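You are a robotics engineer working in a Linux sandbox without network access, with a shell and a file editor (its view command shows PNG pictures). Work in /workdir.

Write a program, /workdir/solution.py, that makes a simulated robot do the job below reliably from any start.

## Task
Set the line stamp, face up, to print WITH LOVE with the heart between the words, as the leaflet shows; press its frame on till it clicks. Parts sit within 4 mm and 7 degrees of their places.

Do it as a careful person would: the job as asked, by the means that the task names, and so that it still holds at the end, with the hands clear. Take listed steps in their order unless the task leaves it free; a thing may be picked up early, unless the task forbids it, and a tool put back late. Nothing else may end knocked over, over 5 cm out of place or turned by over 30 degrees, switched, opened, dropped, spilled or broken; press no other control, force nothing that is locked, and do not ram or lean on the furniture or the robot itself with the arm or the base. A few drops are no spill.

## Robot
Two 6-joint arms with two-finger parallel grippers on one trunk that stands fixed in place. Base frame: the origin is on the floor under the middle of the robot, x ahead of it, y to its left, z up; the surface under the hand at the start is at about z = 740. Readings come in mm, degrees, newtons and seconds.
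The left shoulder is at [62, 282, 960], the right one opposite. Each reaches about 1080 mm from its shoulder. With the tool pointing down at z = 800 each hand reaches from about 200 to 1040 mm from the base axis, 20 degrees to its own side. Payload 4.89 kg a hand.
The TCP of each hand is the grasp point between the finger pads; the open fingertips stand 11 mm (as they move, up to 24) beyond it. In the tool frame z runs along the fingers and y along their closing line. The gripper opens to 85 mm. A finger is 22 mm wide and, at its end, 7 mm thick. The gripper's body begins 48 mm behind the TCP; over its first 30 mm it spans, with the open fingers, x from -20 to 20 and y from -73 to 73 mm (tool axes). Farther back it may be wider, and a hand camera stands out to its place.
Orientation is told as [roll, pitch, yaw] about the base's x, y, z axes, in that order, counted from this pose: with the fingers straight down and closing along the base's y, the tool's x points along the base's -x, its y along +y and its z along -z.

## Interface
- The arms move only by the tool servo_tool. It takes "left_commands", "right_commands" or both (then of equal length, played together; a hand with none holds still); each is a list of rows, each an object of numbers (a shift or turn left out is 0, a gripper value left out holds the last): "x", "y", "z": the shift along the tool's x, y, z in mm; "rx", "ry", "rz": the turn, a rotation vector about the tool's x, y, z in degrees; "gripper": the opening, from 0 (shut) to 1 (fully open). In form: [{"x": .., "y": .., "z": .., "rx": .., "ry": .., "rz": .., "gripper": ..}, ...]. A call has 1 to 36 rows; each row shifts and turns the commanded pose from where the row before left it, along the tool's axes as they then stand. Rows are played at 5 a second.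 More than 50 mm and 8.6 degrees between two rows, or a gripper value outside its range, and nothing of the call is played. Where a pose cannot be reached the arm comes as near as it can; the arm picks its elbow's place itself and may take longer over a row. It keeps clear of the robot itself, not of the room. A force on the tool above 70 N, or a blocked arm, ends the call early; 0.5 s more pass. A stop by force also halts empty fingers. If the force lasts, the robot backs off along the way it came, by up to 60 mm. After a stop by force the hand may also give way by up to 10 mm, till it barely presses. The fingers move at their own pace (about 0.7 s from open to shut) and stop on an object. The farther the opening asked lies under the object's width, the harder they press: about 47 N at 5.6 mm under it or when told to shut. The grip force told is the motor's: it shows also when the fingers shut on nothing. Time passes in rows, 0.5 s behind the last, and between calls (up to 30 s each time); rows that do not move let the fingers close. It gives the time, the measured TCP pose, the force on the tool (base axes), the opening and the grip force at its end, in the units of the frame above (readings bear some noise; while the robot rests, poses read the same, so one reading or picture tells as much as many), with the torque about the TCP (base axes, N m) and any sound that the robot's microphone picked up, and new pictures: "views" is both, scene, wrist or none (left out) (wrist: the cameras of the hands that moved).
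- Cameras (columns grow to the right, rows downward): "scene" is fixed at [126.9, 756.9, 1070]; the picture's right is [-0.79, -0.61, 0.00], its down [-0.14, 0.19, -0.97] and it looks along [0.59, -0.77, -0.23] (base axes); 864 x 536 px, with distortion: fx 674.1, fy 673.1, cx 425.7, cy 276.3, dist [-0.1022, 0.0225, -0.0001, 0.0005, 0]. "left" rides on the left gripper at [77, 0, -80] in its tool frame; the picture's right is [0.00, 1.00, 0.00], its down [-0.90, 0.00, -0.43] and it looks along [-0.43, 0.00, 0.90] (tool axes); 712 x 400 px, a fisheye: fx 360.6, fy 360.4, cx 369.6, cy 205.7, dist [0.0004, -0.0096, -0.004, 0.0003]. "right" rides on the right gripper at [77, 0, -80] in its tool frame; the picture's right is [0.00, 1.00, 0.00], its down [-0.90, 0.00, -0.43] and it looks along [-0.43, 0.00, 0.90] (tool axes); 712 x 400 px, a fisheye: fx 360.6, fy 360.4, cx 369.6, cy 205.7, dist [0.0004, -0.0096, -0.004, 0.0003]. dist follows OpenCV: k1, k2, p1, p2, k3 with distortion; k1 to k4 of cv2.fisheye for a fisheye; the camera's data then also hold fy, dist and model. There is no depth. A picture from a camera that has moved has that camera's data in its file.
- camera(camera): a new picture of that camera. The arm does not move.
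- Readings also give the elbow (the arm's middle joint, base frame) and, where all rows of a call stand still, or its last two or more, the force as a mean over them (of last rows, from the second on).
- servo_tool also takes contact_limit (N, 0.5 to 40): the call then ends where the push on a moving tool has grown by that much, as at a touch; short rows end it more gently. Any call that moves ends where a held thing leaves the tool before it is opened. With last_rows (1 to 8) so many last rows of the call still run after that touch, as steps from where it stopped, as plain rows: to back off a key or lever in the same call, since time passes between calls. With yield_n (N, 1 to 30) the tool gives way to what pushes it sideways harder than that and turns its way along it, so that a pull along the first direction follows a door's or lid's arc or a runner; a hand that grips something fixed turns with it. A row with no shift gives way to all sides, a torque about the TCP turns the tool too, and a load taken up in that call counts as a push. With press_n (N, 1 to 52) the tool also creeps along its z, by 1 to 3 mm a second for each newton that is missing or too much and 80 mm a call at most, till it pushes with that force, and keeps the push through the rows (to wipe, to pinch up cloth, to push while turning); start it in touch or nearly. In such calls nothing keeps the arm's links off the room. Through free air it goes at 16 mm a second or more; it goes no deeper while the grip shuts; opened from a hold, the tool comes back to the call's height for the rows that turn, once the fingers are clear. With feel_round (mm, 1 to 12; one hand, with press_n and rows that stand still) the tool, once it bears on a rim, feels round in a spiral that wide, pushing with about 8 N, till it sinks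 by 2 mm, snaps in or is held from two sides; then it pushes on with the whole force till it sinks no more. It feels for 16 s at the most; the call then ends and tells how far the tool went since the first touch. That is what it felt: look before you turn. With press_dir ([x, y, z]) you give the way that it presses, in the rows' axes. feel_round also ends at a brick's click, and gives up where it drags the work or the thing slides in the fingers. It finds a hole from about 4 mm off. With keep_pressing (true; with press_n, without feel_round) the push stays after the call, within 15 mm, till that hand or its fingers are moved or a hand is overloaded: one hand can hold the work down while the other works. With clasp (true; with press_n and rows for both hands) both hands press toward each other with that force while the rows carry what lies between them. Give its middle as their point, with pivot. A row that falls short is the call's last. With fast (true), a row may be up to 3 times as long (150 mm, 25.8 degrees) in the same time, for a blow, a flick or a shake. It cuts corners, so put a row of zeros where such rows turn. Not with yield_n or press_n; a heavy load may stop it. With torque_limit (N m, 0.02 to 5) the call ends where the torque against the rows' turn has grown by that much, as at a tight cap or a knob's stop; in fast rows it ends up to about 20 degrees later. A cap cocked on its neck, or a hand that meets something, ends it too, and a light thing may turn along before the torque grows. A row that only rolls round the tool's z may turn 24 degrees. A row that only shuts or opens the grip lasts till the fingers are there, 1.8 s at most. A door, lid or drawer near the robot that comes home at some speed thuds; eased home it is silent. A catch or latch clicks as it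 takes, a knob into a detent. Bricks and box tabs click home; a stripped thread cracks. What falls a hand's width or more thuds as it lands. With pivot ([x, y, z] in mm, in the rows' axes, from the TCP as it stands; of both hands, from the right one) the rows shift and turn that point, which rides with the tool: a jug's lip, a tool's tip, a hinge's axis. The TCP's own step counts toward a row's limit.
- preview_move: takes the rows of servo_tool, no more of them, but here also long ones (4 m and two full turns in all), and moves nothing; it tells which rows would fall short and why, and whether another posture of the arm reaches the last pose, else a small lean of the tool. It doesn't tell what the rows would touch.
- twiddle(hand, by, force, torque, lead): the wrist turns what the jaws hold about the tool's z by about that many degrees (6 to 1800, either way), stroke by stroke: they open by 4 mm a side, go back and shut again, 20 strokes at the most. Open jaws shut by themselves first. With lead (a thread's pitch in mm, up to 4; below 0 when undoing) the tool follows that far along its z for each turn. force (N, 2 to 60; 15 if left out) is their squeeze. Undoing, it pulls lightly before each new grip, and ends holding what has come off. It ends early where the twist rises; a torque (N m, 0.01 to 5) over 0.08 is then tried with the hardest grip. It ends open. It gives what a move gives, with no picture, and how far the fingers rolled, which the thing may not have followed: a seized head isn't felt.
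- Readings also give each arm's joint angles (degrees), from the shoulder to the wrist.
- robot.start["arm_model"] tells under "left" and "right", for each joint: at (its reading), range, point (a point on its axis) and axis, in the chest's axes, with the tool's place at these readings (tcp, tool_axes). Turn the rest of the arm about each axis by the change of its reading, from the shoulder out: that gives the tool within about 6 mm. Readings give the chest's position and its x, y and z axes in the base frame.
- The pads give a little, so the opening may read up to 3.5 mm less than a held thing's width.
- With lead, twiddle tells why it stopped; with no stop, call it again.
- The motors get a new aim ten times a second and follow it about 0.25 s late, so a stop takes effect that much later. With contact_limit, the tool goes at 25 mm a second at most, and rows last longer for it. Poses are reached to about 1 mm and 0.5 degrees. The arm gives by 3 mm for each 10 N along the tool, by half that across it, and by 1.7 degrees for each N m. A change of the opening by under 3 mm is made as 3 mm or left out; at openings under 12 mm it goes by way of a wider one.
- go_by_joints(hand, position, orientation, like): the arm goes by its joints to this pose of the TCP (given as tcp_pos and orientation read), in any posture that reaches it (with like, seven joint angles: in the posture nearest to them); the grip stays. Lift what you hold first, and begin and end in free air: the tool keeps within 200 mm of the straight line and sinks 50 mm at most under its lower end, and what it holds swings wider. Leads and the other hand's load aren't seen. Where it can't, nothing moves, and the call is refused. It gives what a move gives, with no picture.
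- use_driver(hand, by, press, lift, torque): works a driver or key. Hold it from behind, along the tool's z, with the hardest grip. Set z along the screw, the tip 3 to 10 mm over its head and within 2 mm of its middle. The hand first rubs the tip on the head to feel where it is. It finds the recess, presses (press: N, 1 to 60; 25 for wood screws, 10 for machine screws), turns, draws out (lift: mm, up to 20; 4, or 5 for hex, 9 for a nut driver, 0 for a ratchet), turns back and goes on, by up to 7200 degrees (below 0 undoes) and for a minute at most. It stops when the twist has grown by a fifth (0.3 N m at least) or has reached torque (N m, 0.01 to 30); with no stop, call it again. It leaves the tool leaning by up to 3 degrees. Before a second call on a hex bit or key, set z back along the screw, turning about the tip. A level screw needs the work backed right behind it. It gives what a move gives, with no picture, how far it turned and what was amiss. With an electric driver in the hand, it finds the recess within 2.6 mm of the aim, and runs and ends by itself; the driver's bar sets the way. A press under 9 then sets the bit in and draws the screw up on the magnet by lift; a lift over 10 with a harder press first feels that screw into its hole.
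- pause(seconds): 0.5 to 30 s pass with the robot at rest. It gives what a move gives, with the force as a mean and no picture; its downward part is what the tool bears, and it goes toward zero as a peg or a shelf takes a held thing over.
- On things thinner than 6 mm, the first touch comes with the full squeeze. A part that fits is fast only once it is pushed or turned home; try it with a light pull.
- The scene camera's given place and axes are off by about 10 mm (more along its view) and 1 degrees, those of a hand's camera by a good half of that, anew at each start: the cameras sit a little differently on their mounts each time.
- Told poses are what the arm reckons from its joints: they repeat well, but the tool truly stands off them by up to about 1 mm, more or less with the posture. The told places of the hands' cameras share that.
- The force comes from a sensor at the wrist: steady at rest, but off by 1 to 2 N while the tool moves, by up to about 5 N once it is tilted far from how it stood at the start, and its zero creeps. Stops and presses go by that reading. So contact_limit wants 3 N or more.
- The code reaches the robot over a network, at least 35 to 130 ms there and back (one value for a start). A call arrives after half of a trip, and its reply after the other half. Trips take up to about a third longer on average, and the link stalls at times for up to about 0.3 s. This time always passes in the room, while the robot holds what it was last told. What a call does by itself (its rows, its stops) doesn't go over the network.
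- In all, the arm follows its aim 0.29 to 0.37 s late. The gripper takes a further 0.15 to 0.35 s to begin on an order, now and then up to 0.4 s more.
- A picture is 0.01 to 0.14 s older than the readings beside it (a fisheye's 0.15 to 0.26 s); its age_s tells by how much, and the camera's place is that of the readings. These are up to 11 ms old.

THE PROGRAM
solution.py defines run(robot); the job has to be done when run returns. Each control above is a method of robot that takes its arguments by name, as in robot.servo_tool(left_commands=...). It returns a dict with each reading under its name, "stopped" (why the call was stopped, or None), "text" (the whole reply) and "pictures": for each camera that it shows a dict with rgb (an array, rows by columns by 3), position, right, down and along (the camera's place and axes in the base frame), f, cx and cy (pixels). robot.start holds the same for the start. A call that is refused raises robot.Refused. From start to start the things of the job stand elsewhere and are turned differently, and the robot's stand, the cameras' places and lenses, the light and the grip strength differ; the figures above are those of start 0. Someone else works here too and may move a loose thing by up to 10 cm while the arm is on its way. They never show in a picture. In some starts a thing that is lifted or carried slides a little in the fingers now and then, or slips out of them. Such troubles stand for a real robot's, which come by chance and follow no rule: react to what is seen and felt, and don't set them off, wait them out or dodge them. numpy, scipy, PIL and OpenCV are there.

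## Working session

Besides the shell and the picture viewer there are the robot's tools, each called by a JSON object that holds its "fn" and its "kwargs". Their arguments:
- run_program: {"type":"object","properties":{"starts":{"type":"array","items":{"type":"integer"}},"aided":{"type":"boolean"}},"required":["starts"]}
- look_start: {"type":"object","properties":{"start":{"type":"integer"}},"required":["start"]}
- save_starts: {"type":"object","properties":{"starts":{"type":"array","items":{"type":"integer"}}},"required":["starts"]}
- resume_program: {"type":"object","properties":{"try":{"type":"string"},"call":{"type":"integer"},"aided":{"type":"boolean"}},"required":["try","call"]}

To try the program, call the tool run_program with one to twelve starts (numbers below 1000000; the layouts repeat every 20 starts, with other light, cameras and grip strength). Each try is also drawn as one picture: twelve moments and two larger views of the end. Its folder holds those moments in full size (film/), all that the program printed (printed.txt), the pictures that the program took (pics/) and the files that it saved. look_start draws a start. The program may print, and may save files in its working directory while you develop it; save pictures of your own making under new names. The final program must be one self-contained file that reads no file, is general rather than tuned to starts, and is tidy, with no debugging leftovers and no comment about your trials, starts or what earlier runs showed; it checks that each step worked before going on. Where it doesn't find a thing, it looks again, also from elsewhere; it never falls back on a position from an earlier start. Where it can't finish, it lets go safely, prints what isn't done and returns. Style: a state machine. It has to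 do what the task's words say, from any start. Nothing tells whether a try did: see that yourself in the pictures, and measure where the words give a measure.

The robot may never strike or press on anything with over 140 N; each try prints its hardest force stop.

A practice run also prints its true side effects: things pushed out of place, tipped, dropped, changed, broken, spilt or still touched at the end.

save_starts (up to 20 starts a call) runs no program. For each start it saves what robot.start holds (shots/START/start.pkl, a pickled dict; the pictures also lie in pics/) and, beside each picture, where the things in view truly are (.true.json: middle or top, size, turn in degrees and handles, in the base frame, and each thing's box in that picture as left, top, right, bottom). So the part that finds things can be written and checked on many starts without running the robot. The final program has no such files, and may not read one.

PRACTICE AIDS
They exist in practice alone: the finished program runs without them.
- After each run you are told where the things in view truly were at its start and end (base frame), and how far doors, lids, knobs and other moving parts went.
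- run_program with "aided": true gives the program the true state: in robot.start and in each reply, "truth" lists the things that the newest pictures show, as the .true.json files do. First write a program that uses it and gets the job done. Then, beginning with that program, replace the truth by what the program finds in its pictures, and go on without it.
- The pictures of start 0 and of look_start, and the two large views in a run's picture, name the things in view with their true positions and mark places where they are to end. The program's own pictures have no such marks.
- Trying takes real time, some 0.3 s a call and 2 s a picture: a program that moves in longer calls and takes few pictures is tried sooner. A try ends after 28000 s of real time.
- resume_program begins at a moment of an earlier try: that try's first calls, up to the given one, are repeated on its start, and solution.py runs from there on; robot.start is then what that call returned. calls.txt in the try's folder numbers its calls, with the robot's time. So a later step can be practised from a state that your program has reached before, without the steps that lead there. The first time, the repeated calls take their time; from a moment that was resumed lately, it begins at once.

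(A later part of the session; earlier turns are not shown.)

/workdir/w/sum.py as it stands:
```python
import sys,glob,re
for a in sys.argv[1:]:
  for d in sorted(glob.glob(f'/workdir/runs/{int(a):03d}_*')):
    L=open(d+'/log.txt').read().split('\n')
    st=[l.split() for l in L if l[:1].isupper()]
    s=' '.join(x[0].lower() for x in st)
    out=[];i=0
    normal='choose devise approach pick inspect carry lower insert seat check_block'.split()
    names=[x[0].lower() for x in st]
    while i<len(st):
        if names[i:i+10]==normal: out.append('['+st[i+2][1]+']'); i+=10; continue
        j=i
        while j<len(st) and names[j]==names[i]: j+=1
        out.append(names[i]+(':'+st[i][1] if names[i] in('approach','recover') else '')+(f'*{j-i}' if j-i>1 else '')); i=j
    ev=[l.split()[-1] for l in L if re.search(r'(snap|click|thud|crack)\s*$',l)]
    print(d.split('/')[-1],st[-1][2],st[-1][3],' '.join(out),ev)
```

```bash
cd /workdir && cat src/e_plan.py
```

```text
# ------------------------------------------------------------------- planning

CEILING = TABLE + 44
MARGIN, SPREAD, SQUEEZE, HOVER = 1.5, 10.0, 5.6, 35.0
STEEPEST = 61.0
LEANS = [(0.0, 0.0)] + [(angle * np.cos(a), angle * np.sin(a))
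                        for angle in (15, 30) for a in np.radians(range(0, 360, 45))]

# The tool's pose in the part's frame, the width held, and how much wider the fingers open.
Grasp = namedtuple("Grasp", "tool width spread", defaults=[SPREAD])
Plan = namedtuple("Plan", "hand grasp")


class Obstacles:
    """Boxes to keep clear of."""

    def __init__(self, bodies):
        pairs = [(inverse(pose), limits) for pose, boxes in bodies for limits in boxes]
        self.frames, self.boxes = (np.array(part, float) for part in zip(*pairs))

    def clearance(self, centres, radii=0.0):
        local = centres @ self.frames[:, :3, :3].transpose(0, 2, 1) + self.frames[:, None, :3, 3]
        gaps = np.maximum(self.boxes[:, None, 0] - local, local - self.boxes[:, None, 1])
        return norm(gaps.clip(0)).min(0) - radii

    def allow(self, hand, tools, opening, load=None):
        return (all(map(hand.reaches, tools)) and
                all(self.clearance(*hand.spheres(tool, opening, load)).min() > MARGIN for tool in tools))


def variants(name, pose):
    """The poses in which a part looks just as in this one."""
    return [pose, pose @ turn(z=180)] if name in SAME_WHEN_TURNED else [pose]


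def backed_off(tool):
    return tool @ shift(z=-HOVER)


def clamped(shape, pose):
    """A part's pose in the tool's frame once the fingers have centred it."""
    across = max(np.vstack([pose[:3, :3].T, -pose[:3, :3].T]), key=lambda axis: axis[1])
    straighten = np.degrees(np.cross(across, [0, 1, 0]))
    return nudged(shape, pose, np.r_[0, -apply(pose, shape.middle)[1], 0, straighten])


def setting_grasp(name):
    """The grasp that sets a part: above the rim, and clear of the block set before.

    The camera is then over the free end of the channel, or over the frame's nearer end.
    """
    if name == "frame":
        return Grasp(upright((-20, 0, 2 + fingertip(OUTSIDE[1])), 0), OUTSIDE[1])
    along = WIDTHS[name] / 2 - 1.5 - FINGER_WIDTH / 2
    return Grasp(upright((along, 0, 12 + fingertip(NECK_DEPTH)), 0), NECK_DEPTH)


def can_set(name, grasp):
    """Whether a part can be set as it sits in the fingers."""
    wanted = setting_grasp(name)
    if grasp.width != wanted.width or not near(grasp.tool, wanted.tool, 16, 15):
        return False
    fingers = apply(grasp.tool, corners(finger_boxes(grasp.width, TIP_THICKNESS))).reshape(-1, 3)
    if name == "frame":
        return fingers[:, 2].min() > 0
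    beside = fingers[fingers[:, 2] < BLOCK_HEIGHT]
    return (len(beside) > 0 and beside[:, 0].max() < WIDTHS[name] / 2 + 0.3
            and beside[:, 2].min() > RIM_HEIGHT - FLOOR_HEIGHT + 0.8)


@functools.cache
def other_grasps(name, *ups):
    """Grasps that suit the part with each of the directions `ups` on top, the best first."""
    if name == "frame":
        return [Grasp(tool, OUTSIDE[1]) for tool in (setting_grasp(name).tool,
                                                     turn(z=180) @ setting_grasp(name).tool)]
    shape, ups = BLOCKS[name], np.array(ups)
    floors = (shape.hull @ ups.T).min(0)
    x, z = (a.ravel() for a in np.meshgrid(np.arange(-14.5, 15), np.arange(-14.5, 15)))
    across, along = (a.ravel() for a in np.meshgrid(np.arange(-15, 16, 2.5), np.arange(-10, 15, 2)))
    closings = {"depth": np.eye(4), "width": turn(z=90), "height": turn(x=90)}
    found = []
    for closing, camera, angle in itertools.product(closings, (0, 180), range(0, 360, 15)):
        axes = shift(*shape.middle) @ closings[closing] @ turn(y=angle) @ turn(z=camera) @ DOWN
        tilt = max(between(-axes[:3, 2], up) for up in ups)
        if tilt > STEEPEST:
            continue
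        cells = apply(axes, np.c_[x, 0 * x, z])
        sizes = {"depth": np.where(cells[:, 2] < FOOT_HEIGHT, FOOT_DEPTH, NECK_DEPTH),
                 "width": WIDTHS[name], "height": BLOCK_HEIGHT}
        widths = shape.contains(cells) * sizes[closing]
        inside = np.minimum(FINGER_WIDTH / 2 - abs(x - across[:, None]), along[:, None] - z)
        width = (widths * (inside > -2.5)).max(1)
        area = ((inside > 0) & (widths == width[:, None]) & (widths > 0)).sum(1)
        tips = np.array([(i * FINGER_WIDTH / 2, j * 24, 0) for i in (-1, 1) for j in (-1, 1)])
        tips = apply(axes, tips + np.c_[across, 0 * along, along][:, None])
        room = (tips @ ups.T - floors).min((1, 2))
        cost = tilt - area.clip(0, 130) / 3 - 2 * room.clip(0, 9) + 40 * (closing == "height")
        for k, spread in itertools.product(np.flatnonzero((area > 45) & (room > 2)), (SPREAD, 7)):
            tool = axes @ shift(x=across[k], z=along[k] - fingertip(width[k]))
            found.append((cost[k] - 8 * spread, Grasp(tool, float(width[k]), spread)))
    return [grasp for _, grasp in sorted(found, key=lambda pair: pair[0])]


class World:
    """Where things are believed to be, and the moves that this allows."""

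    def __init__(self, hands, bench):
        self.hands, self.bench, self.mount = hands, bench, np.eye(4)
        self.loose = {}
        self.row = {}
        self.failed = []

    def slot(self, name, gap=0.0):
        """A part's place on the mount, a block's `gap` short of the one before it."""
        if name == "frame":
            return self.mount @ shift(z=LEDGE_HEIGHT)
        return self.mount @ shift(*SLOTS[name]) @ shift(x=-gap)

    def loose_end(self):
        """How far the block set last stands short of its place."""
        for name, pose in reversed(self.row.items()):
            return max(0.0, (inverse(self.mount @ pose) @ self.slot(name))[0, 3])
        return 0.0

    def on_mount(self, name):
        return covers(self.mount, OUTSIDE + 10, apply(self.loose[name], SHAPES[name].middle))

    def height_at(self, point):
        """The height of what a part lying here would rest on."""
        stamp = self.parts(self.loose)
        depth, _, _ = cast(np.r_[point[:2], CEILING], -UP[None], stamp)
        return max(self.bench.height_at(point), round(CEILING - depth[0], 1))

    def spot_at(self, point):
        """Where to look for a block that may lie at this point of the bench."""
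        return np.r_[point[:2], self.height_at(point) + 15]

    def settled(self, name, pose, direction):
        """A block's pose, moved along a direction to where it rests on what is there."""
        shape, steps = BLOCKS[name], np.arange(-60.0, 60.0)[:, None] * direction
        core = apply(pose, shape.middle + 0.8 * (shape.points[::4] - shape.middle))
        room = self.obstacles([name]).clearance((steps[:, None] + core).reshape(-1, 3))
        touch = (room.reshape(len(steps), -1).min(1) == 0).argmax()
        return shift(*steps[touch] - 2.5 * direction) @ pose

    @staticmethod
    def like(known, pose):
        """A long part's pose, turned end for end if it is more like the known one so."""
        return pose if pose[:3, 0] @ known[:3, 0] > 0 else pose @ turn(z=180)

    def refit_mount(self, views, rough, slack, others=()):
        """Fits the mount with its blocks near a rough pose; tells whether it is there."""
        others = [*others, *self.bench.screens(), *self.parts(stamp=False)]
        shape = SET_MOUNT if len(self.row) == len(ORDER) else MOUNT
        if shape is MOUNT:
            others += [(rough @ pose, BLOCKS[name].boxes) for name, pose in self.row.items()]
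        found = best_fit(views, shape, abreast(rough), slack, others=others)
        if found.score > FAIR:
            self.mount = found.pose
        return found.score > FAIR

    def refit_block(self, view, name):
        """Fits a block of the row; tells whether it stands in its place."""
        slot = self.slot(name)
        found = best_fit([view], BLOCKS[name], [slot, self.slot(name, 3)], SEATED,
                         others=self.parts([name]), axes=slot)
        stands = found.score > FAIR and near(found.pose, slot, 3.5, 5)
        if stands:
            self.row[name] = inverse(self.mount) @ found.pose
        return stands

    def find_mount(self, views):
        """Seeks the mount anywhere in the views; tells whether it was found."""
        rough = self.bench.find_long_part(views, MOUNT)
        poses = [] if rough is None else [self.like(self.mount, rough) @ shift(x=x) for x in (0, -4, 4)]
        return any(self.refit_mount(views, pose, FLAT) for pose in [*poses, self.mount])

    def find_frame(self, views):
        """Seeks the frame, flat on something or aslant; tells whether it was found."""
        rough, screens = self.bench.find_long_part(views, FRAME), self.bench.screens()
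        if rough is None:
            return False
        heights = (RAIL_HEIGHT, 0, PLATE_HEIGHT, RIM_HEIGHT, FLOOR_HEIGHT + NECK_HEIGHT - SKIRT_HEIGHT)
        poses = [pose for height in heights for pose in abreast(raised(rough, height))]
        flat = best_fit(views, FRAME, poses, FLAT, others=screens)
        free = fit(views, FRAME, flat.pose, FREE, (8, 6, 6, 4, 4, 3, 2, 2), screens)
        found = flat if flat.score > free.score - 0.1 else free
        if found.score > FAIR:
            self.loose["frame"] = found.pose
        return found.score > FAIR

    def known(self, without=(), stamp=True):
        """The shapes and poses of the loose parts, and of the mount with what is set in it."""
        poses = dict(self.loose)
        if stamp:
            poses.update({name: self.mount @ pose for name, pose in self.row.items()})
        things = [(SHAPES[name], pose) for name, pose in poses.items() if name not in without]
        return [*things, (MOUNT, self.mount)] if stamp else things

    def parts(self, without=(), stamp=True):
        """The same as bodies."""
        return [(pose, shape.boxes) for shape, pose in self.known(without, stamp)]

    def obstacles(self, without=(), stamp=True):
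        return Obstacles(self.bench.bodies() + self.parts(without, stamp))

    def airspace(self):
        """What bounds a move across the bench, over all that lies on it."""
        floor = self.bench.mat, [box(*MAT, 0, CEILING - TABLE)]
        return Obstacles([*self.bench.bodies(), *self.parts(stamp=False), floor])

    def has_failed(self, hand, tool):
        return any(hand is other and near(tool, pose, 12, 10) for other, pose in self.failed)

    def route(self, hand, goal, opening, load=None):
        """Poses up, across and down to the goal, as low as is clear; or None."""
        airspace, step = self.airspace(), ROW_SHIFT if load is None else ROW_SHIFT / 2
        start, ends = hand.pose, []
        for tool in (start, goal):
            centres, radii = hand.spheres(tool, opening, load)
            ends.append(raised(tool, max(0.0, CEILING + 3 - (centres[:, 2] - radii).min())))
        for higher, nearer in itertools.product((0, 20, 60, 150, 250), (0, 100, 200, 300)):
            stops = [raised(end, higher) for end in ends]
            if nearer:
                stops[1:1] = [shift(x=min(0, max(-nearer, 450 - stop[0, 3]))) @ stop for stop in stops]
            legs = [hand.glide(a, b, step) for a, b in itertools.pairwise([start, *stops, goal])]
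            across = [pose for leg in legs[1:-1] for pose in leg]
            if airspace.allow(hand, across, opening, load):
                return [pose for leg in legs for pose in leg]
        return None

    def viewpoint(self, active, target, opening, toward=UP, unlike=None, distance=160.0, yaws=range(0, 360, 30)):
        """A hand, and a pose in which its camera sees the target; or None.

        It looks from about the direction `toward`, and well aside from the point `unlike`.
        """
        options = []
        for hand, yaw, lean, sight in itertools.product(self.hands, yaws, LEANS, (8, 22)):
            tool = upright((0, 0, 0), yaw, lean)
            line = (tool @ turn(y=-sight))[:3, 2]
            tool[:3, 3] = target - distance * line - tool[:3, :3] @ hand.camera[:3, 3]
            cost = between(-line, toward) + 0.5 * norm(lean) + 0.06 * abs(wrap(yaw)) + 25 * (hand is not active)
            if unlike is None or between(-line, unlike - target) > 25:
                options.append((cost, hand, tool, line))
        airspace, screens = self.airspace(), self.bench.screens()
        for _, hand, tool, line in sorted(options, key=lambda option: option[0]):
            if (not self.has_failed(hand, tool) and airspace.allow(hand, [tool], opening)
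                    and cast(target - distance * line, line[None], screens)[0] > distance - 15):
                return hand, tool
        return None

    def can_grasp(self, hand, grasp, pose, obstacles):
        """Whether a hand can take a part at this pose, or leave it there."""
        tool = pose @ grasp.tool
        return (not self.has_failed(hand, tool) and hand.reaches(raised(tool, 55))
                and obstacles.allow(hand, [tool, backed_off(tool)], grasp.width + grasp.spread))

    def setting_place(self, hand, name, grasp):
        """The pose on the mount to which a hand can bring a part in this grasp, or None."""
        obstacles = self.obstacles([name], stamp=False)
        places = variants(name, self.slot(name)) if name == "frame" else [self.slot(name)]
        places.sort(key=lambda place: abs(hand.posture(place @ grasp.tool)[1]))
        return next((place for place in places if self.can_grasp(hand, grasp, place, obstacles)), None)

    def direct_plan(self, name, pose, hands, obstacles):
        """A plan that takes a part from this pose straight to the mount, or None."""
        grasp = setting_grasp(name)
        for hand in hands:
            for variant in sorted(variants(name, pose), key=lambda v: abs(hand.posture(v @ grasp.tool)[1])):
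                if (self.can_grasp(hand, grasp, variant, obstacles)
                        and self.setting_place(hand, name, grasp) is not None):
                    return Plan(hand, Grasp(inverse(pose) @ variant @ grasp.tool, grasp.width))
        return None

    def free_spots(self, name, count=8):
        """Flat places with room all round, near the mount and far from the last failures."""
        bench, radius = self.bench, norm(SHAPES[name].hull[:, :2]).max()
        x, y = np.meshgrid(*(np.arange(radius + 35 - side / 2, side / 2 - radius - 35, 15) for side in MAT))
        spots = apply(bench.mat, np.c_[x.ravel(), y.ravel(), np.zeros(x.size)])
        on_board = covers(bench.board, BOARD - 2 * radius - 40, spots)
        spots[on_board, 2] += PLATE_HEIGHT
        spots = spots[on_board | ~covers(bench.board, BOARD + 2 * radius + 40, spots)]
        bodies = bench.screens() + self.parts([name]) + [(bench.rest, [box(*REST, 0, RAIL_HEIGHT)])]
        room = Obstacles(bodies).clearance(spots + 5 * UP) - radius
        merit = room.clip(0, 70) - 0.1 * norm(spots[:, :2] - (600, self.mount[1, 3]))
        chosen = []
        for spot in spots[room > 15][np.argsort(-merit[room > 15])]:
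            if len(chosen) < count and all(norm(spot - other) > 50 for other in chosen):
                chosen.append(spot)
        return chosen

    def staging_places(self, name, attitudes):
        """Poses on free spots from which the part can go on: to the mount, or onto its foot."""
        obstacles, places = self.obstacles([name]), []
        for spot, attitude, yaw in itertools.product(
                self.free_spots(name), attitudes, sorted(range(-180, 180, 30), key=abs)):
            pose = resting(SHAPES[name], turn(z=yaw) @ attitude, spot)
            if slope(attitude[:3, 2]) < 1:
                useful = self.direct_plan(name, pose, self.hands, obstacles)
            else:
                useful = any(self.can_grasp(hand, grasp, pose, obstacles) for hand in self.hands
                             for grasp in other_grasps(name, tuple(attitude[2, :3]), tuple(UP))[:8])
            if useful:
                places.append(pose)
        return places

    @staticmethod
    def stages(name):
        """The attitudes in which a part may be put down on its way, the better ones first."""
        return UPRIGHT if name == "frame" else UPRIGHT + ON_SIDE + ON_FRONT

    def plan(self, name, active, due):
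        """The hand and grasp with which a loose part comes nearest to being set, or None.

        A part that is not yet due is only moved out of the way.
        """
        pose, obstacles = self.loose[name], self.obstacles([name])
        hands = sorted(self.hands, key=lambda hand: hand is not active)
        plan = self.direct_plan(name, pose, hands, obstacles) if due else None
        for attitude in self.stages(name) if plan is None else []:
            grasps = other_grasps(name, tuple(pose[2, :3]), tuple(attitude[2, :3]))
            if self.on_mount(name) and slope(attitude[:3, 2]) < 1:
                grasps = [setting_grasp(name), *grasps]
            plans = (Plan(hand, grasp) for grasp in grasps for hand in hands)
            plans = list(itertools.islice((p for p in plans if self.can_grasp(*p, pose, obstacles)), 40))
            places = self.staging_places(name, [attitude]) if plans else []
            for plan, place in itertools.product(plans, places):
                if self.can_grasp(*plan, place, obstacles):
                    return plan
            plan = None
        return plan

    def staging_place(self, hand, name, grasp):
        """Where a hand can put down the part that it holds, or None."""
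        obstacles = self.obstacles([name])
        for attitude in self.stages(name):
            if slope(-(attitude @ grasp.tool)[:3, 2]) < STEEPEST + 8:
                for place in self.staging_places(name, [attitude]):
                    if self.can_grasp(hand, grasp, place, obstacles):
                        return place
        return None
```

```bash
cd /workdir && cat src/f_job.py
```

```text
# -------------------------------------------------------------------- the job

OVERVIEW = [(520, 360), (740, 360), (740, 140), (520, 100)]
OVERVIEW_HEIGHT = 1060.0
NARROW, PRESSING = NECK_DEPTH + SPREAD, 28.0
DEPTH, PLAY = RIM_HEIGHT - FLOOR_HEIGHT, CHANNEL[0] - sum(WIDTHS.values())
GAP, TOUCH = 3.0, 5.0
ASIDE = (0.0, 0.0, 0.5, -0.5, 1.0, -1.0)
PUSHES = (12, 20, 30, 40, 50)


class GiveUp(Exception):
    """The job cannot be finished."""


class Setback(Exception):
    """A move did not go as planned; the job goes on from what is then seen and felt."""


class Job:
    """The state machine. Each state does one step, checks it and returns the next state."""

    def __init__(self, robot):
        self.robot = robot
        self.hands = [Hand(robot, name) for name in ("left", "right")]
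        self.hand = self.world = None
        self.spots, self.doubts = [], []
        self.name = self.plan = self.grasp = self.origin = self.place = None
        self.tries = Counter()

    def run(self):
        state = self.survey
        try:
            while state is not None:
                try:
                    state = state()
                except Setback:
                    state = self.recover
        except (GiveUp, self.robot.Refused) as reason:
            left = ORDER[len(self.world.row):] if self.world else ORDER
            print(f"Not done ({reason}). Still to be set: {', '.join([*left, 'frame'])}.")
        self.wind_up()

    def wind_up(self):
        """Puts down what is still held and takes the hands away."""
        if self.grasp is not None:
            with contextlib.suppress(Setback, self.robot.Refused):
                self.put_down()
        if self.grasp is not None:
            with contextlib.suppress(Setback, self.robot.Refused):
                self.stand(raised(self.held_pose(), TABLE - self.held_pose()[2, 3]))
        with contextlib.suppress(Setback, self.robot.Refused):
            self.park()

    # ---- shared steps

    def count(self, what, limit):
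        """Counts a try and returns how many went before it."""
        self.tries[what] += 1
        if self.tries[what] > limit:
            raise GiveUp(f"{what}: no success in {limit} tries")
        return self.tries[what] - 1

    def due(self):
        """The part that the leaflet asks for next."""
        return [*ORDER, "frame"][len(self.world.row)]

    def load(self):
        return None if self.grasp is None else apply(inverse(self.grasp.tool), SHAPES[self.name].hull)

    def held_pose(self):
        return self.hand.pose @ inverse(self.grasp.tool)

    def holds(self):
        return self.hand.squeeze > 8 and self.hand.opening > self.grasp.width - SQUEEZE + 1

    def travel(self, hand, goal, opening=None):
        """Brings a hand to a pose, after the other one has made room."""
        if hand is not self.hand:
            self.park()
            self.hand = hand
        if self.world is None:
            poses = hand.glide(hand.pose, goal)
        else:
            poses = self.world.route(hand, goal, max(opening or 0, hand.opening), self.load())
        if poses is None or hand.follow(poses, opening, still=1)["stopped"] or not near(hand.pose, goal, 6, 3):
            if self.world is not None and (self.grasp is None or self.holds()):
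                self.world.failed.append((hand, goal))
            raise Setback

    def park(self):
        if self.hand is not None and not near(self.hand.pose, self.hand.rest, 20, 10):
            self.travel(self.hand, self.hand.rest)

    def look(self, target, opening=NARROW, **wishes):
        """A view of a point, or None where no hand gets one."""
        choice = self.world.viewpoint(self.hand, target, opening, **wishes)
        if choice is None:
            return None
        self.travel(*choice, opening)
        return self.hand.picture()

    def bring(self, pose, step, limit=TOUCH, leeway=0.6):
        """Moves the held part toward a pose, gently; tells whether it touched something.

        A turn under `leeway` is left out, since small turns unsettle the arm.
        """
        goal, held = pose @ self.grasp.tool, self.held_pose()
        if near(held, pose, np.inf, leeway):
            goal = shift(*(pose - held)[:3, 3]) @ self.hand.pose
        reply = self.hand.move(goal, step, contact_limit=limit)
        if not self.holds():
            raise Setback
        return bool(reply["stopped"])

    def line_up(self, place, heights, leeway=0.6):
        """Steps down through `heights` till the held part hangs right over a place.

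        The arm overshoots small corrections, so each step makes only half of one.
        """
        for height in heights:
            miss = (self.held_pose() - place)[:3, 3]
            if near(self.held_pose(), raised(place, miss[2]), 0.3, leeway):
                break
            self.bring(shift(*miss[:2] / 2 * (norm(miss[:2]) < 1.2), height) @ place, 3, leeway=leeway)

    def stand(self, place):
        """Lowers the held part till it bears, and lets it go; returns its pose."""
        if not self.bring(raised(place, 5), 3):
            self.bring(raised(place, -4), 1, 4)
        return self.let_go()

    def let_go(self):
        """Opens the fingers a little and draws them back; returns where the part was left."""
        pose, opening, self.grasp = self.held_pose(), self.grasp.width + self.grasp.spread, None
        self.hand.grip(opening)
        self.hand.move(backed_off(self.hand.pose), 12)
        return pose

    def see_held(self, view):
        """Updates the grasp from a view; tells whether the part still sits as it did.

        One view hardly tells a block's shift along the line of sight from a tilt. So it
        is taken to have slid along the fingers, unless a tilt fits clearly better.
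        """
        if not self.holds():
            raise Setback
        shape, pose, pads = SHAPES[self.name], self.held_pose(), view.tool @ shift(z=15)
        slack = SLID_OR_TILTED if shape is FRAME else SLID
        options = dict(reaches=(4, 3, 2, 2), others=self.world.parts(), axes=view.tool)
        found = fit([view], shape, pose, slack, **options)
        if found.score < GOOD:
            poses = [pads @ shift(z=z) @ turn(y=angle) @ inverse(pads) @ pose
                     for z, angle in itertools.product((0, 3, 6, 9), (0, -10, 10, -20, 20))]
            other = best_fit([view], shape, poses[1:], slack, **options)
            found = other if other.score > found.score + 0.1 else found
        if found.score > POOR:
            self.grasp = self.grasp._replace(tool=inverse(found.pose) @ view.tool)
        return found.score > POOR and near(found.pose, pose, 2.5, 2)

    def see_mount(self, view):
        held = [] if self.grasp is None else [(self.held_pose(), SHAPES[self.name].boxes)]
        return self.world.refit_mount([view], self.world.mount, NUDGED, held)

    # ---- finding things

    def overview(self):
        """Views of the whole bench from both hands, each time from other places."""
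        round_ = self.count("finding all parts", 16)
        offset = np.array([-25 * (round_ % 3), 40 * ((round_ + 1) % 3 - 1)])
        if self.hand is None:
            for hand in self.hands:
                hand.move(raised(hand.pose, max(0, OVERVIEW_HEIGHT - hand.pose[2, 3])), opening=FULL_OPENING)
            self.hand = self.hands[1]
        views = []
        for hand, (x, y) in itertools.product(self.hands, OVERVIEW + offset):
            self.travel(hand, upright((x, y * hand.side, OVERVIEW_HEIGHT), 0, (0, 8)), FULL_OPENING)
            views.append(hand.picture())
        return views

    def survey(self):
        """Finds the mount, the frame, and the spots where blocks not yet known may be."""
        views = self.overview()
        if self.world is None and calibrate(views):
            bench = Bench(views)
            self.world = World(self.hands, bench) if bench.rest is not None else None
        world = self.world
        if world is None or not world.find_frame(views) or not world.find_mount(views):
            return self.survey
        self.spots = list(world.bench.find_blocks(views, world.mount))
        for name in BLOCKS.keys() & world.loose:
            middle = apply(world.loose[name], BLOCKS[name].middle)
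            unclaimed = [spot for spot in self.spots if norm(spot - middle) > 18]
            if len(unclaimed) == len(self.spots) and not world.on_mount(name):
                del world.loose[name]
            self.spots = unclaimed
        self.spots += [world.spot_at(apply(world.mount, (x, 0, 0))) for x in range(-75, 76, 50)]
        return self.identify

    def missing(self):
        return [name for name in ORDER if name not in self.world.row and name not in self.world.loose]

    def identify(self):
        """Reads the block at the next spot, if it plainly stands there."""
        world = self.world
        if not self.missing() or len(self.doubts) >= len(self.missing()) or not self.spots:
            return self.puzzle
        spot = self.spots.pop(0)
        view = self.look(spot)
        if view is None:
            return self.identify
        names = ORDER[len(world.row):]
        found = read_block([view], world, spot, 13, names, UPRIGHT)
        if found and found[0].score > GOOD and slope(found[0].pose[:3, 2]) < 1:
            world.loose[found[0].name] = found[0].pose
        else:
            self.doubts.append((spot, view))
        return self.identify

    def puzzle(self):
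        """Makes out a block that leans or lies, from two sides, as one of those still missing."""
        world, names = self.world, self.missing()
        if not names:
            self.spots, self.doubts = [], []
        if not self.doubts:
            return self.identify if self.spots else self.choose
        spot, view = self.doubts.pop(0)
        found = read_block([view], world, spot, 35, names, ON_A_FACE + ASLANT)
        if not found or found[0].score < POOR:
            return self.puzzle
        _, name, pose = found[0]
        spot = apply(pose, BLOCKS[name].middle)
        second = self.look(spot, toward=UP + pose[:3, 2], unlike=view.eye)
        if second is not None:
            found = read_block([view, second], world, spot, 10, names, ON_A_FACE + ASLANT)
        if found and found[0].score > FAIR:
            world.loose[found[0].name] = found[0].pose
        return self.puzzle

    def lost(self, pose):
        """Forgets where the part in work is; it is sought first where it was last."""
        self.world.loose.pop(self.name, None)
        self.spots = [] if self.name == "frame" else [self.world.spot_at(pose[:3, 3])]
        return self.identify

    def seek_mount(self):
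        """Looks round, with the part in hand, for a mount that is not where it was."""
        world, views = self.world, []
        self.count("finding the mount", 6)
        for x, y in (-60, 0), (-100, 90), (-100, -90), (20, 0):
            tool = upright(world.mount[:3, 3] + (x, y, 130), 0)
            if world.airspace().allow(self.hand, [tool], self.hand.opening):
                self.travel(self.hand, tool)
                views.append(self.hand.picture())
                if world.find_mount(views):
                    break
        return self.inspect

    # ---- fetching a part

    def choose(self):
        """Goes on with the next part in the leaflet's order, once it is known where that is."""
        if self.missing() or "frame" not in self.world.loose:
            return self.survey
        return self.check_row if self.due() == "frame" else self.devise

    def devise(self):
        """Plans how to grasp the part that is due, or another one that is in its way."""
        world, due = self.world, self.due()
        self.count(f"fetching {due}", 20)
        others = [name for name in ORDER if name in world.loose and name != due]
        crowding = [name for name in others if near(world.loose[name], world.loose[due], 70, np.inf)]
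        for self.name in [*filter(world.on_mount, reversed(others)), due, *crowding]:
            self.plan = world.plan(self.name, self.hand, self.name == due)
            if self.plan is not None:
                return self.approach
        raise GiveUp(f"no way to grasp {due}")

    def approach(self):
        """Hovers over the part and looks whether it still lies as it did."""
        world, (hand, grasp) = self.world, self.plan
        known = world.loose[self.name]
        self.travel(hand, backed_off(known @ grasp.tool), grasp.width + grasp.spread)
        view, others = hand.picture(), world.parts([self.name])
        if self.name == "frame":
            found = best_fit([view], FRAME, abreast(known), FLAT, others=others)
        else:
            found = fit_block([view], world, self.name, known, others)
        if found.score < FAIR:
            return self.lost(known)
        world.loose[self.name] = found.pose
        return self.pick if near(found.pose, known, 5, 6) else self.devise

    def pick(self):
        """Goes down round the part, shuts the fingers and lifts."""
        (hand, grasp), shape = self.plan, SHAPES[self.name]
        self.origin = self.place = self.world.loose[self.name]
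        tool = self.origin @ grasp.tool
        hand.move(tool @ shift(z=-HOVER + 8))
        if hand.move(tool, 4, contact_limit=TOUCH + 2)["stopped"] and not near(hand.pose, tool, 1.5, 2):
            hand.move(backed_off(tool), 12)
            self.world.failed.append((hand, tool))
            return self.lost(self.origin)
        hand.grip(grasp.width - SQUEEZE)
        self.grasp = grasp._replace(tool=inverse(clamped(shape, inverse(hand.pose) @ self.origin)))
        del self.world.loose[self.name]
        if self.holds():
            hand.move(raised(hand.pose, CEILING + 4 - apply(self.origin, shape.hull)[:, 2].min()), 12)
        return self.inspect

    def inspect(self):
        """Looks how the part sits in the fingers, and picks the place to bring it to."""
        world, hand = self.world, self.hand
        seen = self.see_held(hand.picture()) or self.see_held(hand.picture())
        for pose in variants(self.name, self.held_pose()) if seen and self.name == self.due() else []:
            grasp = self.grasp._replace(tool=inverse(pose) @ hand.pose)
            place = world.setting_place(hand, self.name, grasp) if can_set(self.name, grasp) else None
            if place is not None:
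                self.grasp, self.place = grasp, place
                return self.carry
        return self.put_down

    def put_down(self):
        """Stands the part on a free spot, to be taken anew."""
        place = self.world.staging_place(self.hand, self.name, self.grasp)
        place = self.origin if place is None else place
        self.travel(self.hand, raised(place, 36) @ self.grasp.tool)
        pose = self.stand(place)
        if self.name != "frame":
            return self.lost(pose)
        self.world.loose["frame"] = place
        return self.choose

    def recover(self):
        """After a slip or a stopped move: goes on with what the fingers hold, or seeks it."""
        self.count("getting over slips and stopped moves", 40)
        if self.grasp is None:
            return self.survey if self.world is None else self.identify
        if self.holds():
            return self.inspect
        return self.lost(self.let_go())

    # ---- setting a block

    def aim(self):
        """Where the held part is to go down; a block goes down a little short of the one before."""
        if self.name == "frame":
            return self.world.like(self.place, self.world.slot("frame"))
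        return self.world.slot(self.name, GAP + self.world.loose_end())

    def height(self):
        """How far the held part hangs over its place."""
        return (self.held_pose() - self.aim())[2, 3]

    def carry(self):
        """Brings the part over its place and looks at both together."""
        self.count(f"setting {self.name}", 12)
        self.travel(self.hand, raised(self.aim(), 32) @ self.grasp.tool)
        view = self.hand.picture()
        if not self.see_held(view):
            return self.inspect
        return self.lower if self.see_mount(view) else self.seek_mount

    def lower(self):
        """Lowers the part till it hangs just over where it has to fit, and looks again."""
        frame = self.name == "frame"
        for height in (28, 22 if frame else DEPTH + 6):
            if self.height() > height - 2 and self.bring(raised(self.aim(), height), 3):
                return self.withdraw
        view = self.hand.picture()
        if not (self.see_held(view) and self.see_mount(view)):
            return self.withdraw
        return self.fit_frame if frame else self.insert

    def withdraw(self):
        self.hand.move(raised(self.hand.pose, 32 - self.height()), 4)
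        return self.inspect

    def insert(self):
        """Feels the block down to the channel's floor; after landing on the rim, tries aside."""
        slot, place = self.world.slot(self.name), self.aim()
        aside = ASIDE[self.count(f"fitting {self.name} in", 4 * len(ASIDE)) % len(ASIDE)]
        if self.name == ORDER[-1]:
            self.bring(slot @ shift(1, 0, DEPTH + 6), 1)
            place = slot @ shift(x=(inverse(slot) @ self.held_pose())[0, 3] - PLAY / 2)
        self.line_up(place @ shift(y=aside), DEPTH + np.arange(5, 1, -1))
        self.bring(raised(self.held_pose(), -4 - self.height()), 1, 4)
        if self.height() < DEPTH / 2:
            return self.seat
        self.hand.move(raised(self.hand.pose, 8), 4)
        return self.withdraw if aside == ASIDE[-1] else self.lower

    def seat(self):
        """Slides the block up to the one before, and lets it go."""
        standing = self.held_pose()
        if self.name != ORDER[-1]:
            gap = (inverse(standing) @ self.world.slot(self.name))[0, 3]
            self.bring(raised(standing, 1.2), 2)
            self.bring(standing @ shift(gap + 1, 0, 1.2), 1)
            self.bring(raised(self.held_pose(), -1.2), 1, 4)
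        self.let_go()
        return self.check_block

    def check_block(self):
        """Looks whether the block stands on the channel's floor, in its place."""
        world = self.world
        world.row = {name: shift(*SLOTS[name]) for name in [*world.row, self.name]}
        self.hand.move(self.hand.pose @ shift(x=20))
        view = self.hand.picture()
        self.see_mount(view)
        if world.refit_block(view, self.name):
            return self.choose
        del world.row[self.name]
        return self.lost(world.slot(self.name))

    def check_row(self):
        """Reads the whole row; a block that two views miss is set again, with those after it."""
        world, unseen, eye = self.world, ORDER, None
        for _ in range(2):
            view = self.look(apply(world.mount, SET_MOUNT.middle), distance=200.0, unlike=eye)
            if view is None or not self.see_mount(view):
                return self.survey
            unseen, eye = [name for name in unseen if not world.refit_block(view, name)], view.eye
            if not unseen:
                return self.devise
        for self.name in reversed(ORDER[ORDER.index(unseen[0]):]):
            world.loose[self.name] = world.mount @ world.row.pop(self.name)
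        return self.lost(world.loose[self.name])

    # ---- putting the frame on

    def fit_frame(self):
        """Lines the frame up and lowers it; where it lands on a block or the rim, feels round."""
        self.line_up(self.aim(), range(21, 15, -1), leeway=0.35)
        self.hand.snapped = False
        self.bring(raised(self.held_pose(), -3 - self.height()), 1, 4)
        for _ in range(2):
            if self.height() > SKIRT_HEIGHT - 2:
                self.hand.follow([], still=3, press_n=5, feel_round=2)
        if not self.holds():
            raise Setback
        if self.height() > SKIRT_HEIGHT - 2:
            return self.withdraw
        self.world.loose["frame"] = self.let_go()
        return self.press

    def press(self):
        """Presses on both of the frame's rails with the fingertips, harder till it clicks."""
        world, hand = self.world, self.hand
        along = (0, -45, 45)[self.count("pressing the frame on", 6) % 3]
        if not self.see_frame_on(5, 3):
            return self.choose
        tool = self.aim() @ upright((along, 0, FRAME_HEIGHT + fingertip(PRESSING)), 0)
        self.travel(hand, raised(tool, 20), PRESSING)
        hand.move(raised(tool, 6), 4, contact_limit=TOUCH)
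        hand.move(raised(tool, -3), 1, contact_limit=TOUCH)
        for force in PUSHES:
            hand.follow([], still=8, press_n=force)
            if hand.snapped:
                break
        hand.move(backed_off(tool), 4, opening=PRESSING + 4)
        return self.finish if hand.snapped else self.press

    def see_frame_on(self, distance, angle):
        """Tells whether the frame is seen this near to its place on the mount."""
        world, view = self.world, self.hand.picture()
        self.see_mount(view)
        found = best_fit([view], FRAME, abreast(self.aim()), ON_MOUNT, others=world.parts(["frame"]))
        if found.score < FAIR:
            del world.loose["frame"]
            return False
        world.loose["frame"] = found.pose
        return near(found.pose, self.aim(), distance, angle)

    def finish(self):
        """Looks whether the frame has stayed down."""
        if not self.see_frame_on(2, 1.5):
            self.hand.snapped = False
            return self.press
        print("The stamp is set and its frame has clicked on.")
        return None


def run(robot):
    Job(robot).run()
```

{"fn": "run_program", "kwargs": {"starts": [12,14,15,16], "aided": true}}

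```text
start 12: the program ran to its end; ended at 570 s after 358 calls; force stops 0; side effects: none; picture: runs/023_start12/film.png
truly, at the start (base frame, mm): stamp mount middle [743.0, -31.0, 752.0], turned -179.0 degrees; letter w type block middle [756.0, 231.0, 758.0], turned -54.0 degrees; letter i type block middle [730.0, 31.0, 752.0], turned -61.0 degrees; letter t type block middle [773.0, 64.0, 752.0], turned 172.0 degrees; letter h type block middle [599.0, 318.0, 752.0], turned 129.0 degrees; heart type block middle [688.0, 46.0, 752.0], turned 9.0 degrees; letter l type block middle [802.0, 178.0, 758.0], turned 144.0 degrees; letter o type block middle [594.0, 208.0, 752.0], turned -79.0 degrees; letter v type block middle [588.0, 267.0, 752.0], turned -149.0 degrees; letter e type block middle [738.0, 287.0, 758.0], turned 19.0 degrees; stamp frame middle [695.0, -349.0, 757.0], turned -58.0 degrees; type board middle [745.0, 247.0, 743.0], turned -90.0 degrees; frame rest middle [695.0, -349.0, 746.0], turned -58.0 degrees
truly, at the end (base frame, mm): stamp mount middle [750.0, -29.0, 752.0], turned -177.0 degrees; letter w type block middle [815.0, -26.0, 767.0], turned 3.0 degrees; letter i type block middle [798.0, -26.0, 767.0], turned 3.0 degrees; letter t type block middle [784.0, -27.0, 767.0], turned 3.0 degrees; letter h type block middle [767.0, -28.0, 767.0], turned -177.0 degrees; heart type block middle [748.0, -29.0, 767.0], turned 3.0 degrees; letter l type block middle [731.0, -29.0, 767.0], turned 3.0 degrees; letter o type block middle [715.0, -30.0, 767.0], turned 3.0 degrees; letter v type block middle [697.0, -31.0, 767.0], turned 3.0 degrees; letter e type block middle [681.0, -32.0, 767.0], turned 3.0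 degrees; stamp frame middle [750.0, -29.0, 763.0], turned 3.0 degrees; front panel middle [683.0, -758.0, 779.0], turned 90.0 degrees; end wall middle [775.0, -727.0, 783.0], turned -90.0 degrees
The stamp is set and its frame has clicked on.

start 14: the program ran to its end; ended at 642 s after 396 calls; force stops 0; side effects: none; picture: runs/023_start14/film.png
truly, at the start (base frame, mm): stamp mount middle [677.0, -33.0, 752.0], turned -19.0 degrees; letter w type block middle [669.0, 238.0, 758.0], turned -54.0 degrees; letter i type block middle [773.0, 210.0, 746.0], turned -15.0 degrees; letter t type block middle [869.0, 304.0, 752.0], turned -152.0 degrees; letter h type block middle [865.0, 348.0, 752.0], turned -112.0 degrees; heart type block middle [596.0, -210.0, 752.0], turned 136.0 degrees; letter l type block middle [645.0, 179.0, 758.0], turned 90.0 degrees; letter o type block middle [548.0, 5.0, 752.0], turned -127.0 degrees; letter v type block middle [754.0, 66.0, 752.0], turned -83.0 degrees; letter e type block middle [627.0, 281.0, 758.0], turned -61.0 degrees; stamp frame middle [686.0, -368.0, 757.0], turned -92.0 degrees; frame rest middle [686.0, -368.0, 746.0], turned -92.0 degrees; type board middle [645.0, 247.0, 743.0], turned -90.0 degrees; line stamp leaflet middle [902.0, -50.0, 873.0], turned -90.0 degrees
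truly, at the end (base frame, mm): stamp mount middle [687.0, -37.0, 752.0], turned -19.0 degrees; letter w type block middle [750.0, -59.0, 767.0], turned -19.0 degrees; letter i type block middle [734.0, -53.0, 767.0], turned -19.0 degrees; letter t type block middle [721.0, -49.0, 767.0], turned -19.0 degrees; letter h type block middle [704.0, -43.0, 767.0], turned 161.0 degrees; heart type block middle [686.0, -37.0, 767.0], turned -19.0 degrees; letter l type block middle [670.0, -31.0, 767.0], turned -19.0 degrees; letter o type block middle [655.0, -26.0, 767.0], turned 161.0 degrees; letter v type block middle [638.0, -20.0, 767.0], turned -19.0 degrees; letter e type block middle [622.0, -14.0, 767.0], turned -19.0 degrees; stamp frame middle [687.0, -37.0, 763.0], turned -19.0 degrees; front panel middle [583.0, -758.0, 779.0], turned 90.0 degrees; pen divider middle [675.0, -771.0, 779.0], turned -90.0 degrees; panel rack middle [638.0, -837.0, 746.0], turned -90.0 degrees; frame rest middle [686.0, -368.0, 746.0], turned -92.0 degrees
The stamp is set and its frame has clicked on.

start 15: the program ran to its end; ended at 646 s after 442 calls; force stops 0; side effects: none; picture: runs/023_start15/film.png
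truly, at the start (base frame, mm): stamp mount middle [574.0, -77.0, 752.0], turned 64.0 degrees; letter w type block middle [566.0, 281.0, 758.0], turned 59.0 degrees; letter i type block middle [611.0, 173.0, 758.0], turned 148.0 degrees; letter t type block middle [760.0, 283.0, 752.0], turned -110.0 degrees; letter h type block middle [737.0, 168.0, 752.0], turned 67.0 degrees; heart type block middle [544.0, 107.0, 752.0], turned -68.0 degrees; letter l type block middle [610.0, 232.0, 758.0], turned -176.0 degrees; letter o type block middle [452.0, 380.0, 752.0], turned 0.0 degrees; letter v type block middle [844.0, 231.0, 752.0], turned -74.0 degrees; letter e type block middle [620.0, 289.0, 758.0], turned 8.0 degrees; stamp frame middle [594.0, -331.0, 757.0], turned -66.0 degrees; type board middle [591.0, 257.0, 743.0], turned -91.0 degrees; frame rest middle [594.0, -331.0, 746.0], turned -66.0 degrees; line stamp leaflet middle [813.0, -92.0, 873.0], turned -88.0 degrees
truly, at the end (base frame, mm): stamp mount middle [578.0, -71.0, 752.0], turned 63.0 degrees; letter w type block middle [608.0, -12.0, 767.0], turned 63.0 degrees; letter i type block middle [600.0, -27.0, 767.0], turned -117.0 degrees; letter t type block middle [594.0, -39.0, 767.0], turned 63.0 degrees; letter h type block middle [586.0, -55.0, 767.0], turned -117.0 degrees; heart type block middle [578.0, -72.0, 767.0], turned 63.0 degrees; letter l type block middle [570.0, -87.0, 767.0], turned 63.0 degrees; letter o type block middle [563.0, -102.0, 767.0], turned 63.0 degrees; letter v type block middle [555.0, -118.0, 767.0], turned 63.0 degrees; letter e type block middle [490.0, -5.0, 752.0], turned 0.0 degrees; stamp frame middle [594.0, -331.0, 757.0], turned -66.0 degrees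; front panel middle [533.0, -758.0, 779.0], turned 90.0 degrees; end wall middle [625.0, -727.0, 783.0], turned -90.0 degrees; pen divider middle [625.0, -771.0, 779.0], turned -90.0 degrees; panel rack middle [588.0, -837.0, 746.0], turned -90.0 degrees; frame rest middle [594.0, -331.0, 746.0], turned -66.0 degrees
Not done (setting E: no success in 12 tries). Still to be set: E, frame.

start 16: the program ran to its end; ended at 677 s after 420 calls; force stops 0; side effects: none; picture: runs/023_start16/film.png
truly, at the start (base frame, mm): stamp mount middle [727.0, -133.0, 752.0], turned 17.0 degrees; letter w type block middle [735.0, 91.0, 758.0], turned 7.0 degrees; letter i type block middle [583.0, 140.0, 752.0], turned 33.0 degrees; letter t type block middle [915.0, 87.0, 752.0], turned 58.0 degrees; letter h type block middle [792.0, 278.0, 749.0], turned 121.0 degrees; heart type block middle [791.0, -244.0, 752.0], turned 117.0 degrees; letter l type block middle [731.0, 206.0, 758.0], turned 77.0 degrees; letter o type block middle [624.0, 239.0, 755.0], turned 114.0 degrees; letter v type block middle [1012.0, 156.0, 752.0], turned 23.0 degrees; letter e type block middle [801.0, 179.0, 758.0], turned -102.0 degrees; stamp frame middle [737.0, -486.0, 757.0], turned -61.0 degrees; type board middle [745.0, 147.0, 743.0], turned -90.0 degrees; frame rest middle [737.0, -486.0, 746.0], turned -61.0 degrees
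truly, at the end (base frame, mm): stamp mount middle [732.0, -131.0, 752.0], turned 16.0 degrees; letter w type block middle [796.0, -112.0, 767.0], turned 16.0 degrees; letter i type block middle [780.0, -117.0, 767.0], turned 16.0 degrees; letter t type block middle [766.0, -121.0, 767.0], turned 16.0 degrees; letter h type block middle [750.0, -125.0, 767.0], turned 16.0 degrees; heart type block middle [732.0, -131.0, 767.0], turned 16.0 degrees; letter l type block middle [715.0, -135.0, 767.0], turned 16.0 degrees; letter o type block middle [699.0, -140.0, 767.0], turned -164.0 degrees; letter v type block middle [682.0, -145.0, 767.0], turned 16.0 degrees; letter e type block middle [666.0, -150.0, 767.0], turned 16.0 degrees; stamp frame middle [732.0, -131.0, 763.0], turned 16.0 degrees; frame rest middle [737.0, -486.0, 746.0], turned -61.0 degrees; front panel middle [683.0, -858.0, 779.0], turned 90.0 degrees
The stamp is set and its frame has clicked on.
```

```bash
cd /workdir && python w/sum.py 23 | cut -c1-1500; grep -n "CARRY E" runs/023_start15/log.txt | head -3
```

```text
023_start12 t=565 cpu=63 survey identify*10 puzzle [W] [I] [T] [H] [heart] choose devise approach:L pick inspect carry recover:L identify*2 puzzle*2 [L] [O] [V] [E] choose check_row devise approach:frame pick inspect carry lower fit_frame press finish wind_up ['snap']
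023_start14 t=637 cpu=76 survey identify*10 puzzle*2 choose devise approach:W pick inspect put_down identify*2 puzzle [W] choose devise approach:I pick inspect put_down identify*2 puzzle [I] choose devise approach:T pick inspect put_down identify*2 puzzle [T] [H] [heart] [L] [O] [V] [E] choose check_row devise approach:frame pick inspect carry lower fit_frame press finish wind_up ['snap']
023_start15 t=630 cpu=87 survey identify*10 puzzle [W] [I] [T] [H] [heart] [L] [O] [V] choose devise approach:E pick inspect carry lower withdraw inspect carry lower withdraw inspect carry lower withdraw inspect carry lower withdraw inspect carry lower withdraw inspect carry lower withdraw inspect carry lower withdraw inspect carry lower withdraw inspect carry lower withdraw inspect carry lower withdraw inspect carry lower insert seat check_block identify*2 puzzle choose devise approach:E pick inspect carry lower withdraw inspect carry wind_up put_down []
023_start16 t=673 cpu=86 survey identify*10 puzzle*3 [W] [I] choose devise approach:T pick inspect put_down identify*2 puzzle [T] choose devise approach:H pick inspect put_down identify*2 puzzle [H] [heart] [L] choose devise approach:O pick inspect carry lower insert lower insert seat check_block choose devise approach:V pick inspect put_down identify*2 puzzle [V] [E] choose check_row devise approach:frame pick inspect carry lower fit_frame press finish wind_up ['snap']
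428:CARRY E t=459 cpu=50
446:CARRY E t=474 cpu=52
464:CARRY E t=485 cpu=55
```

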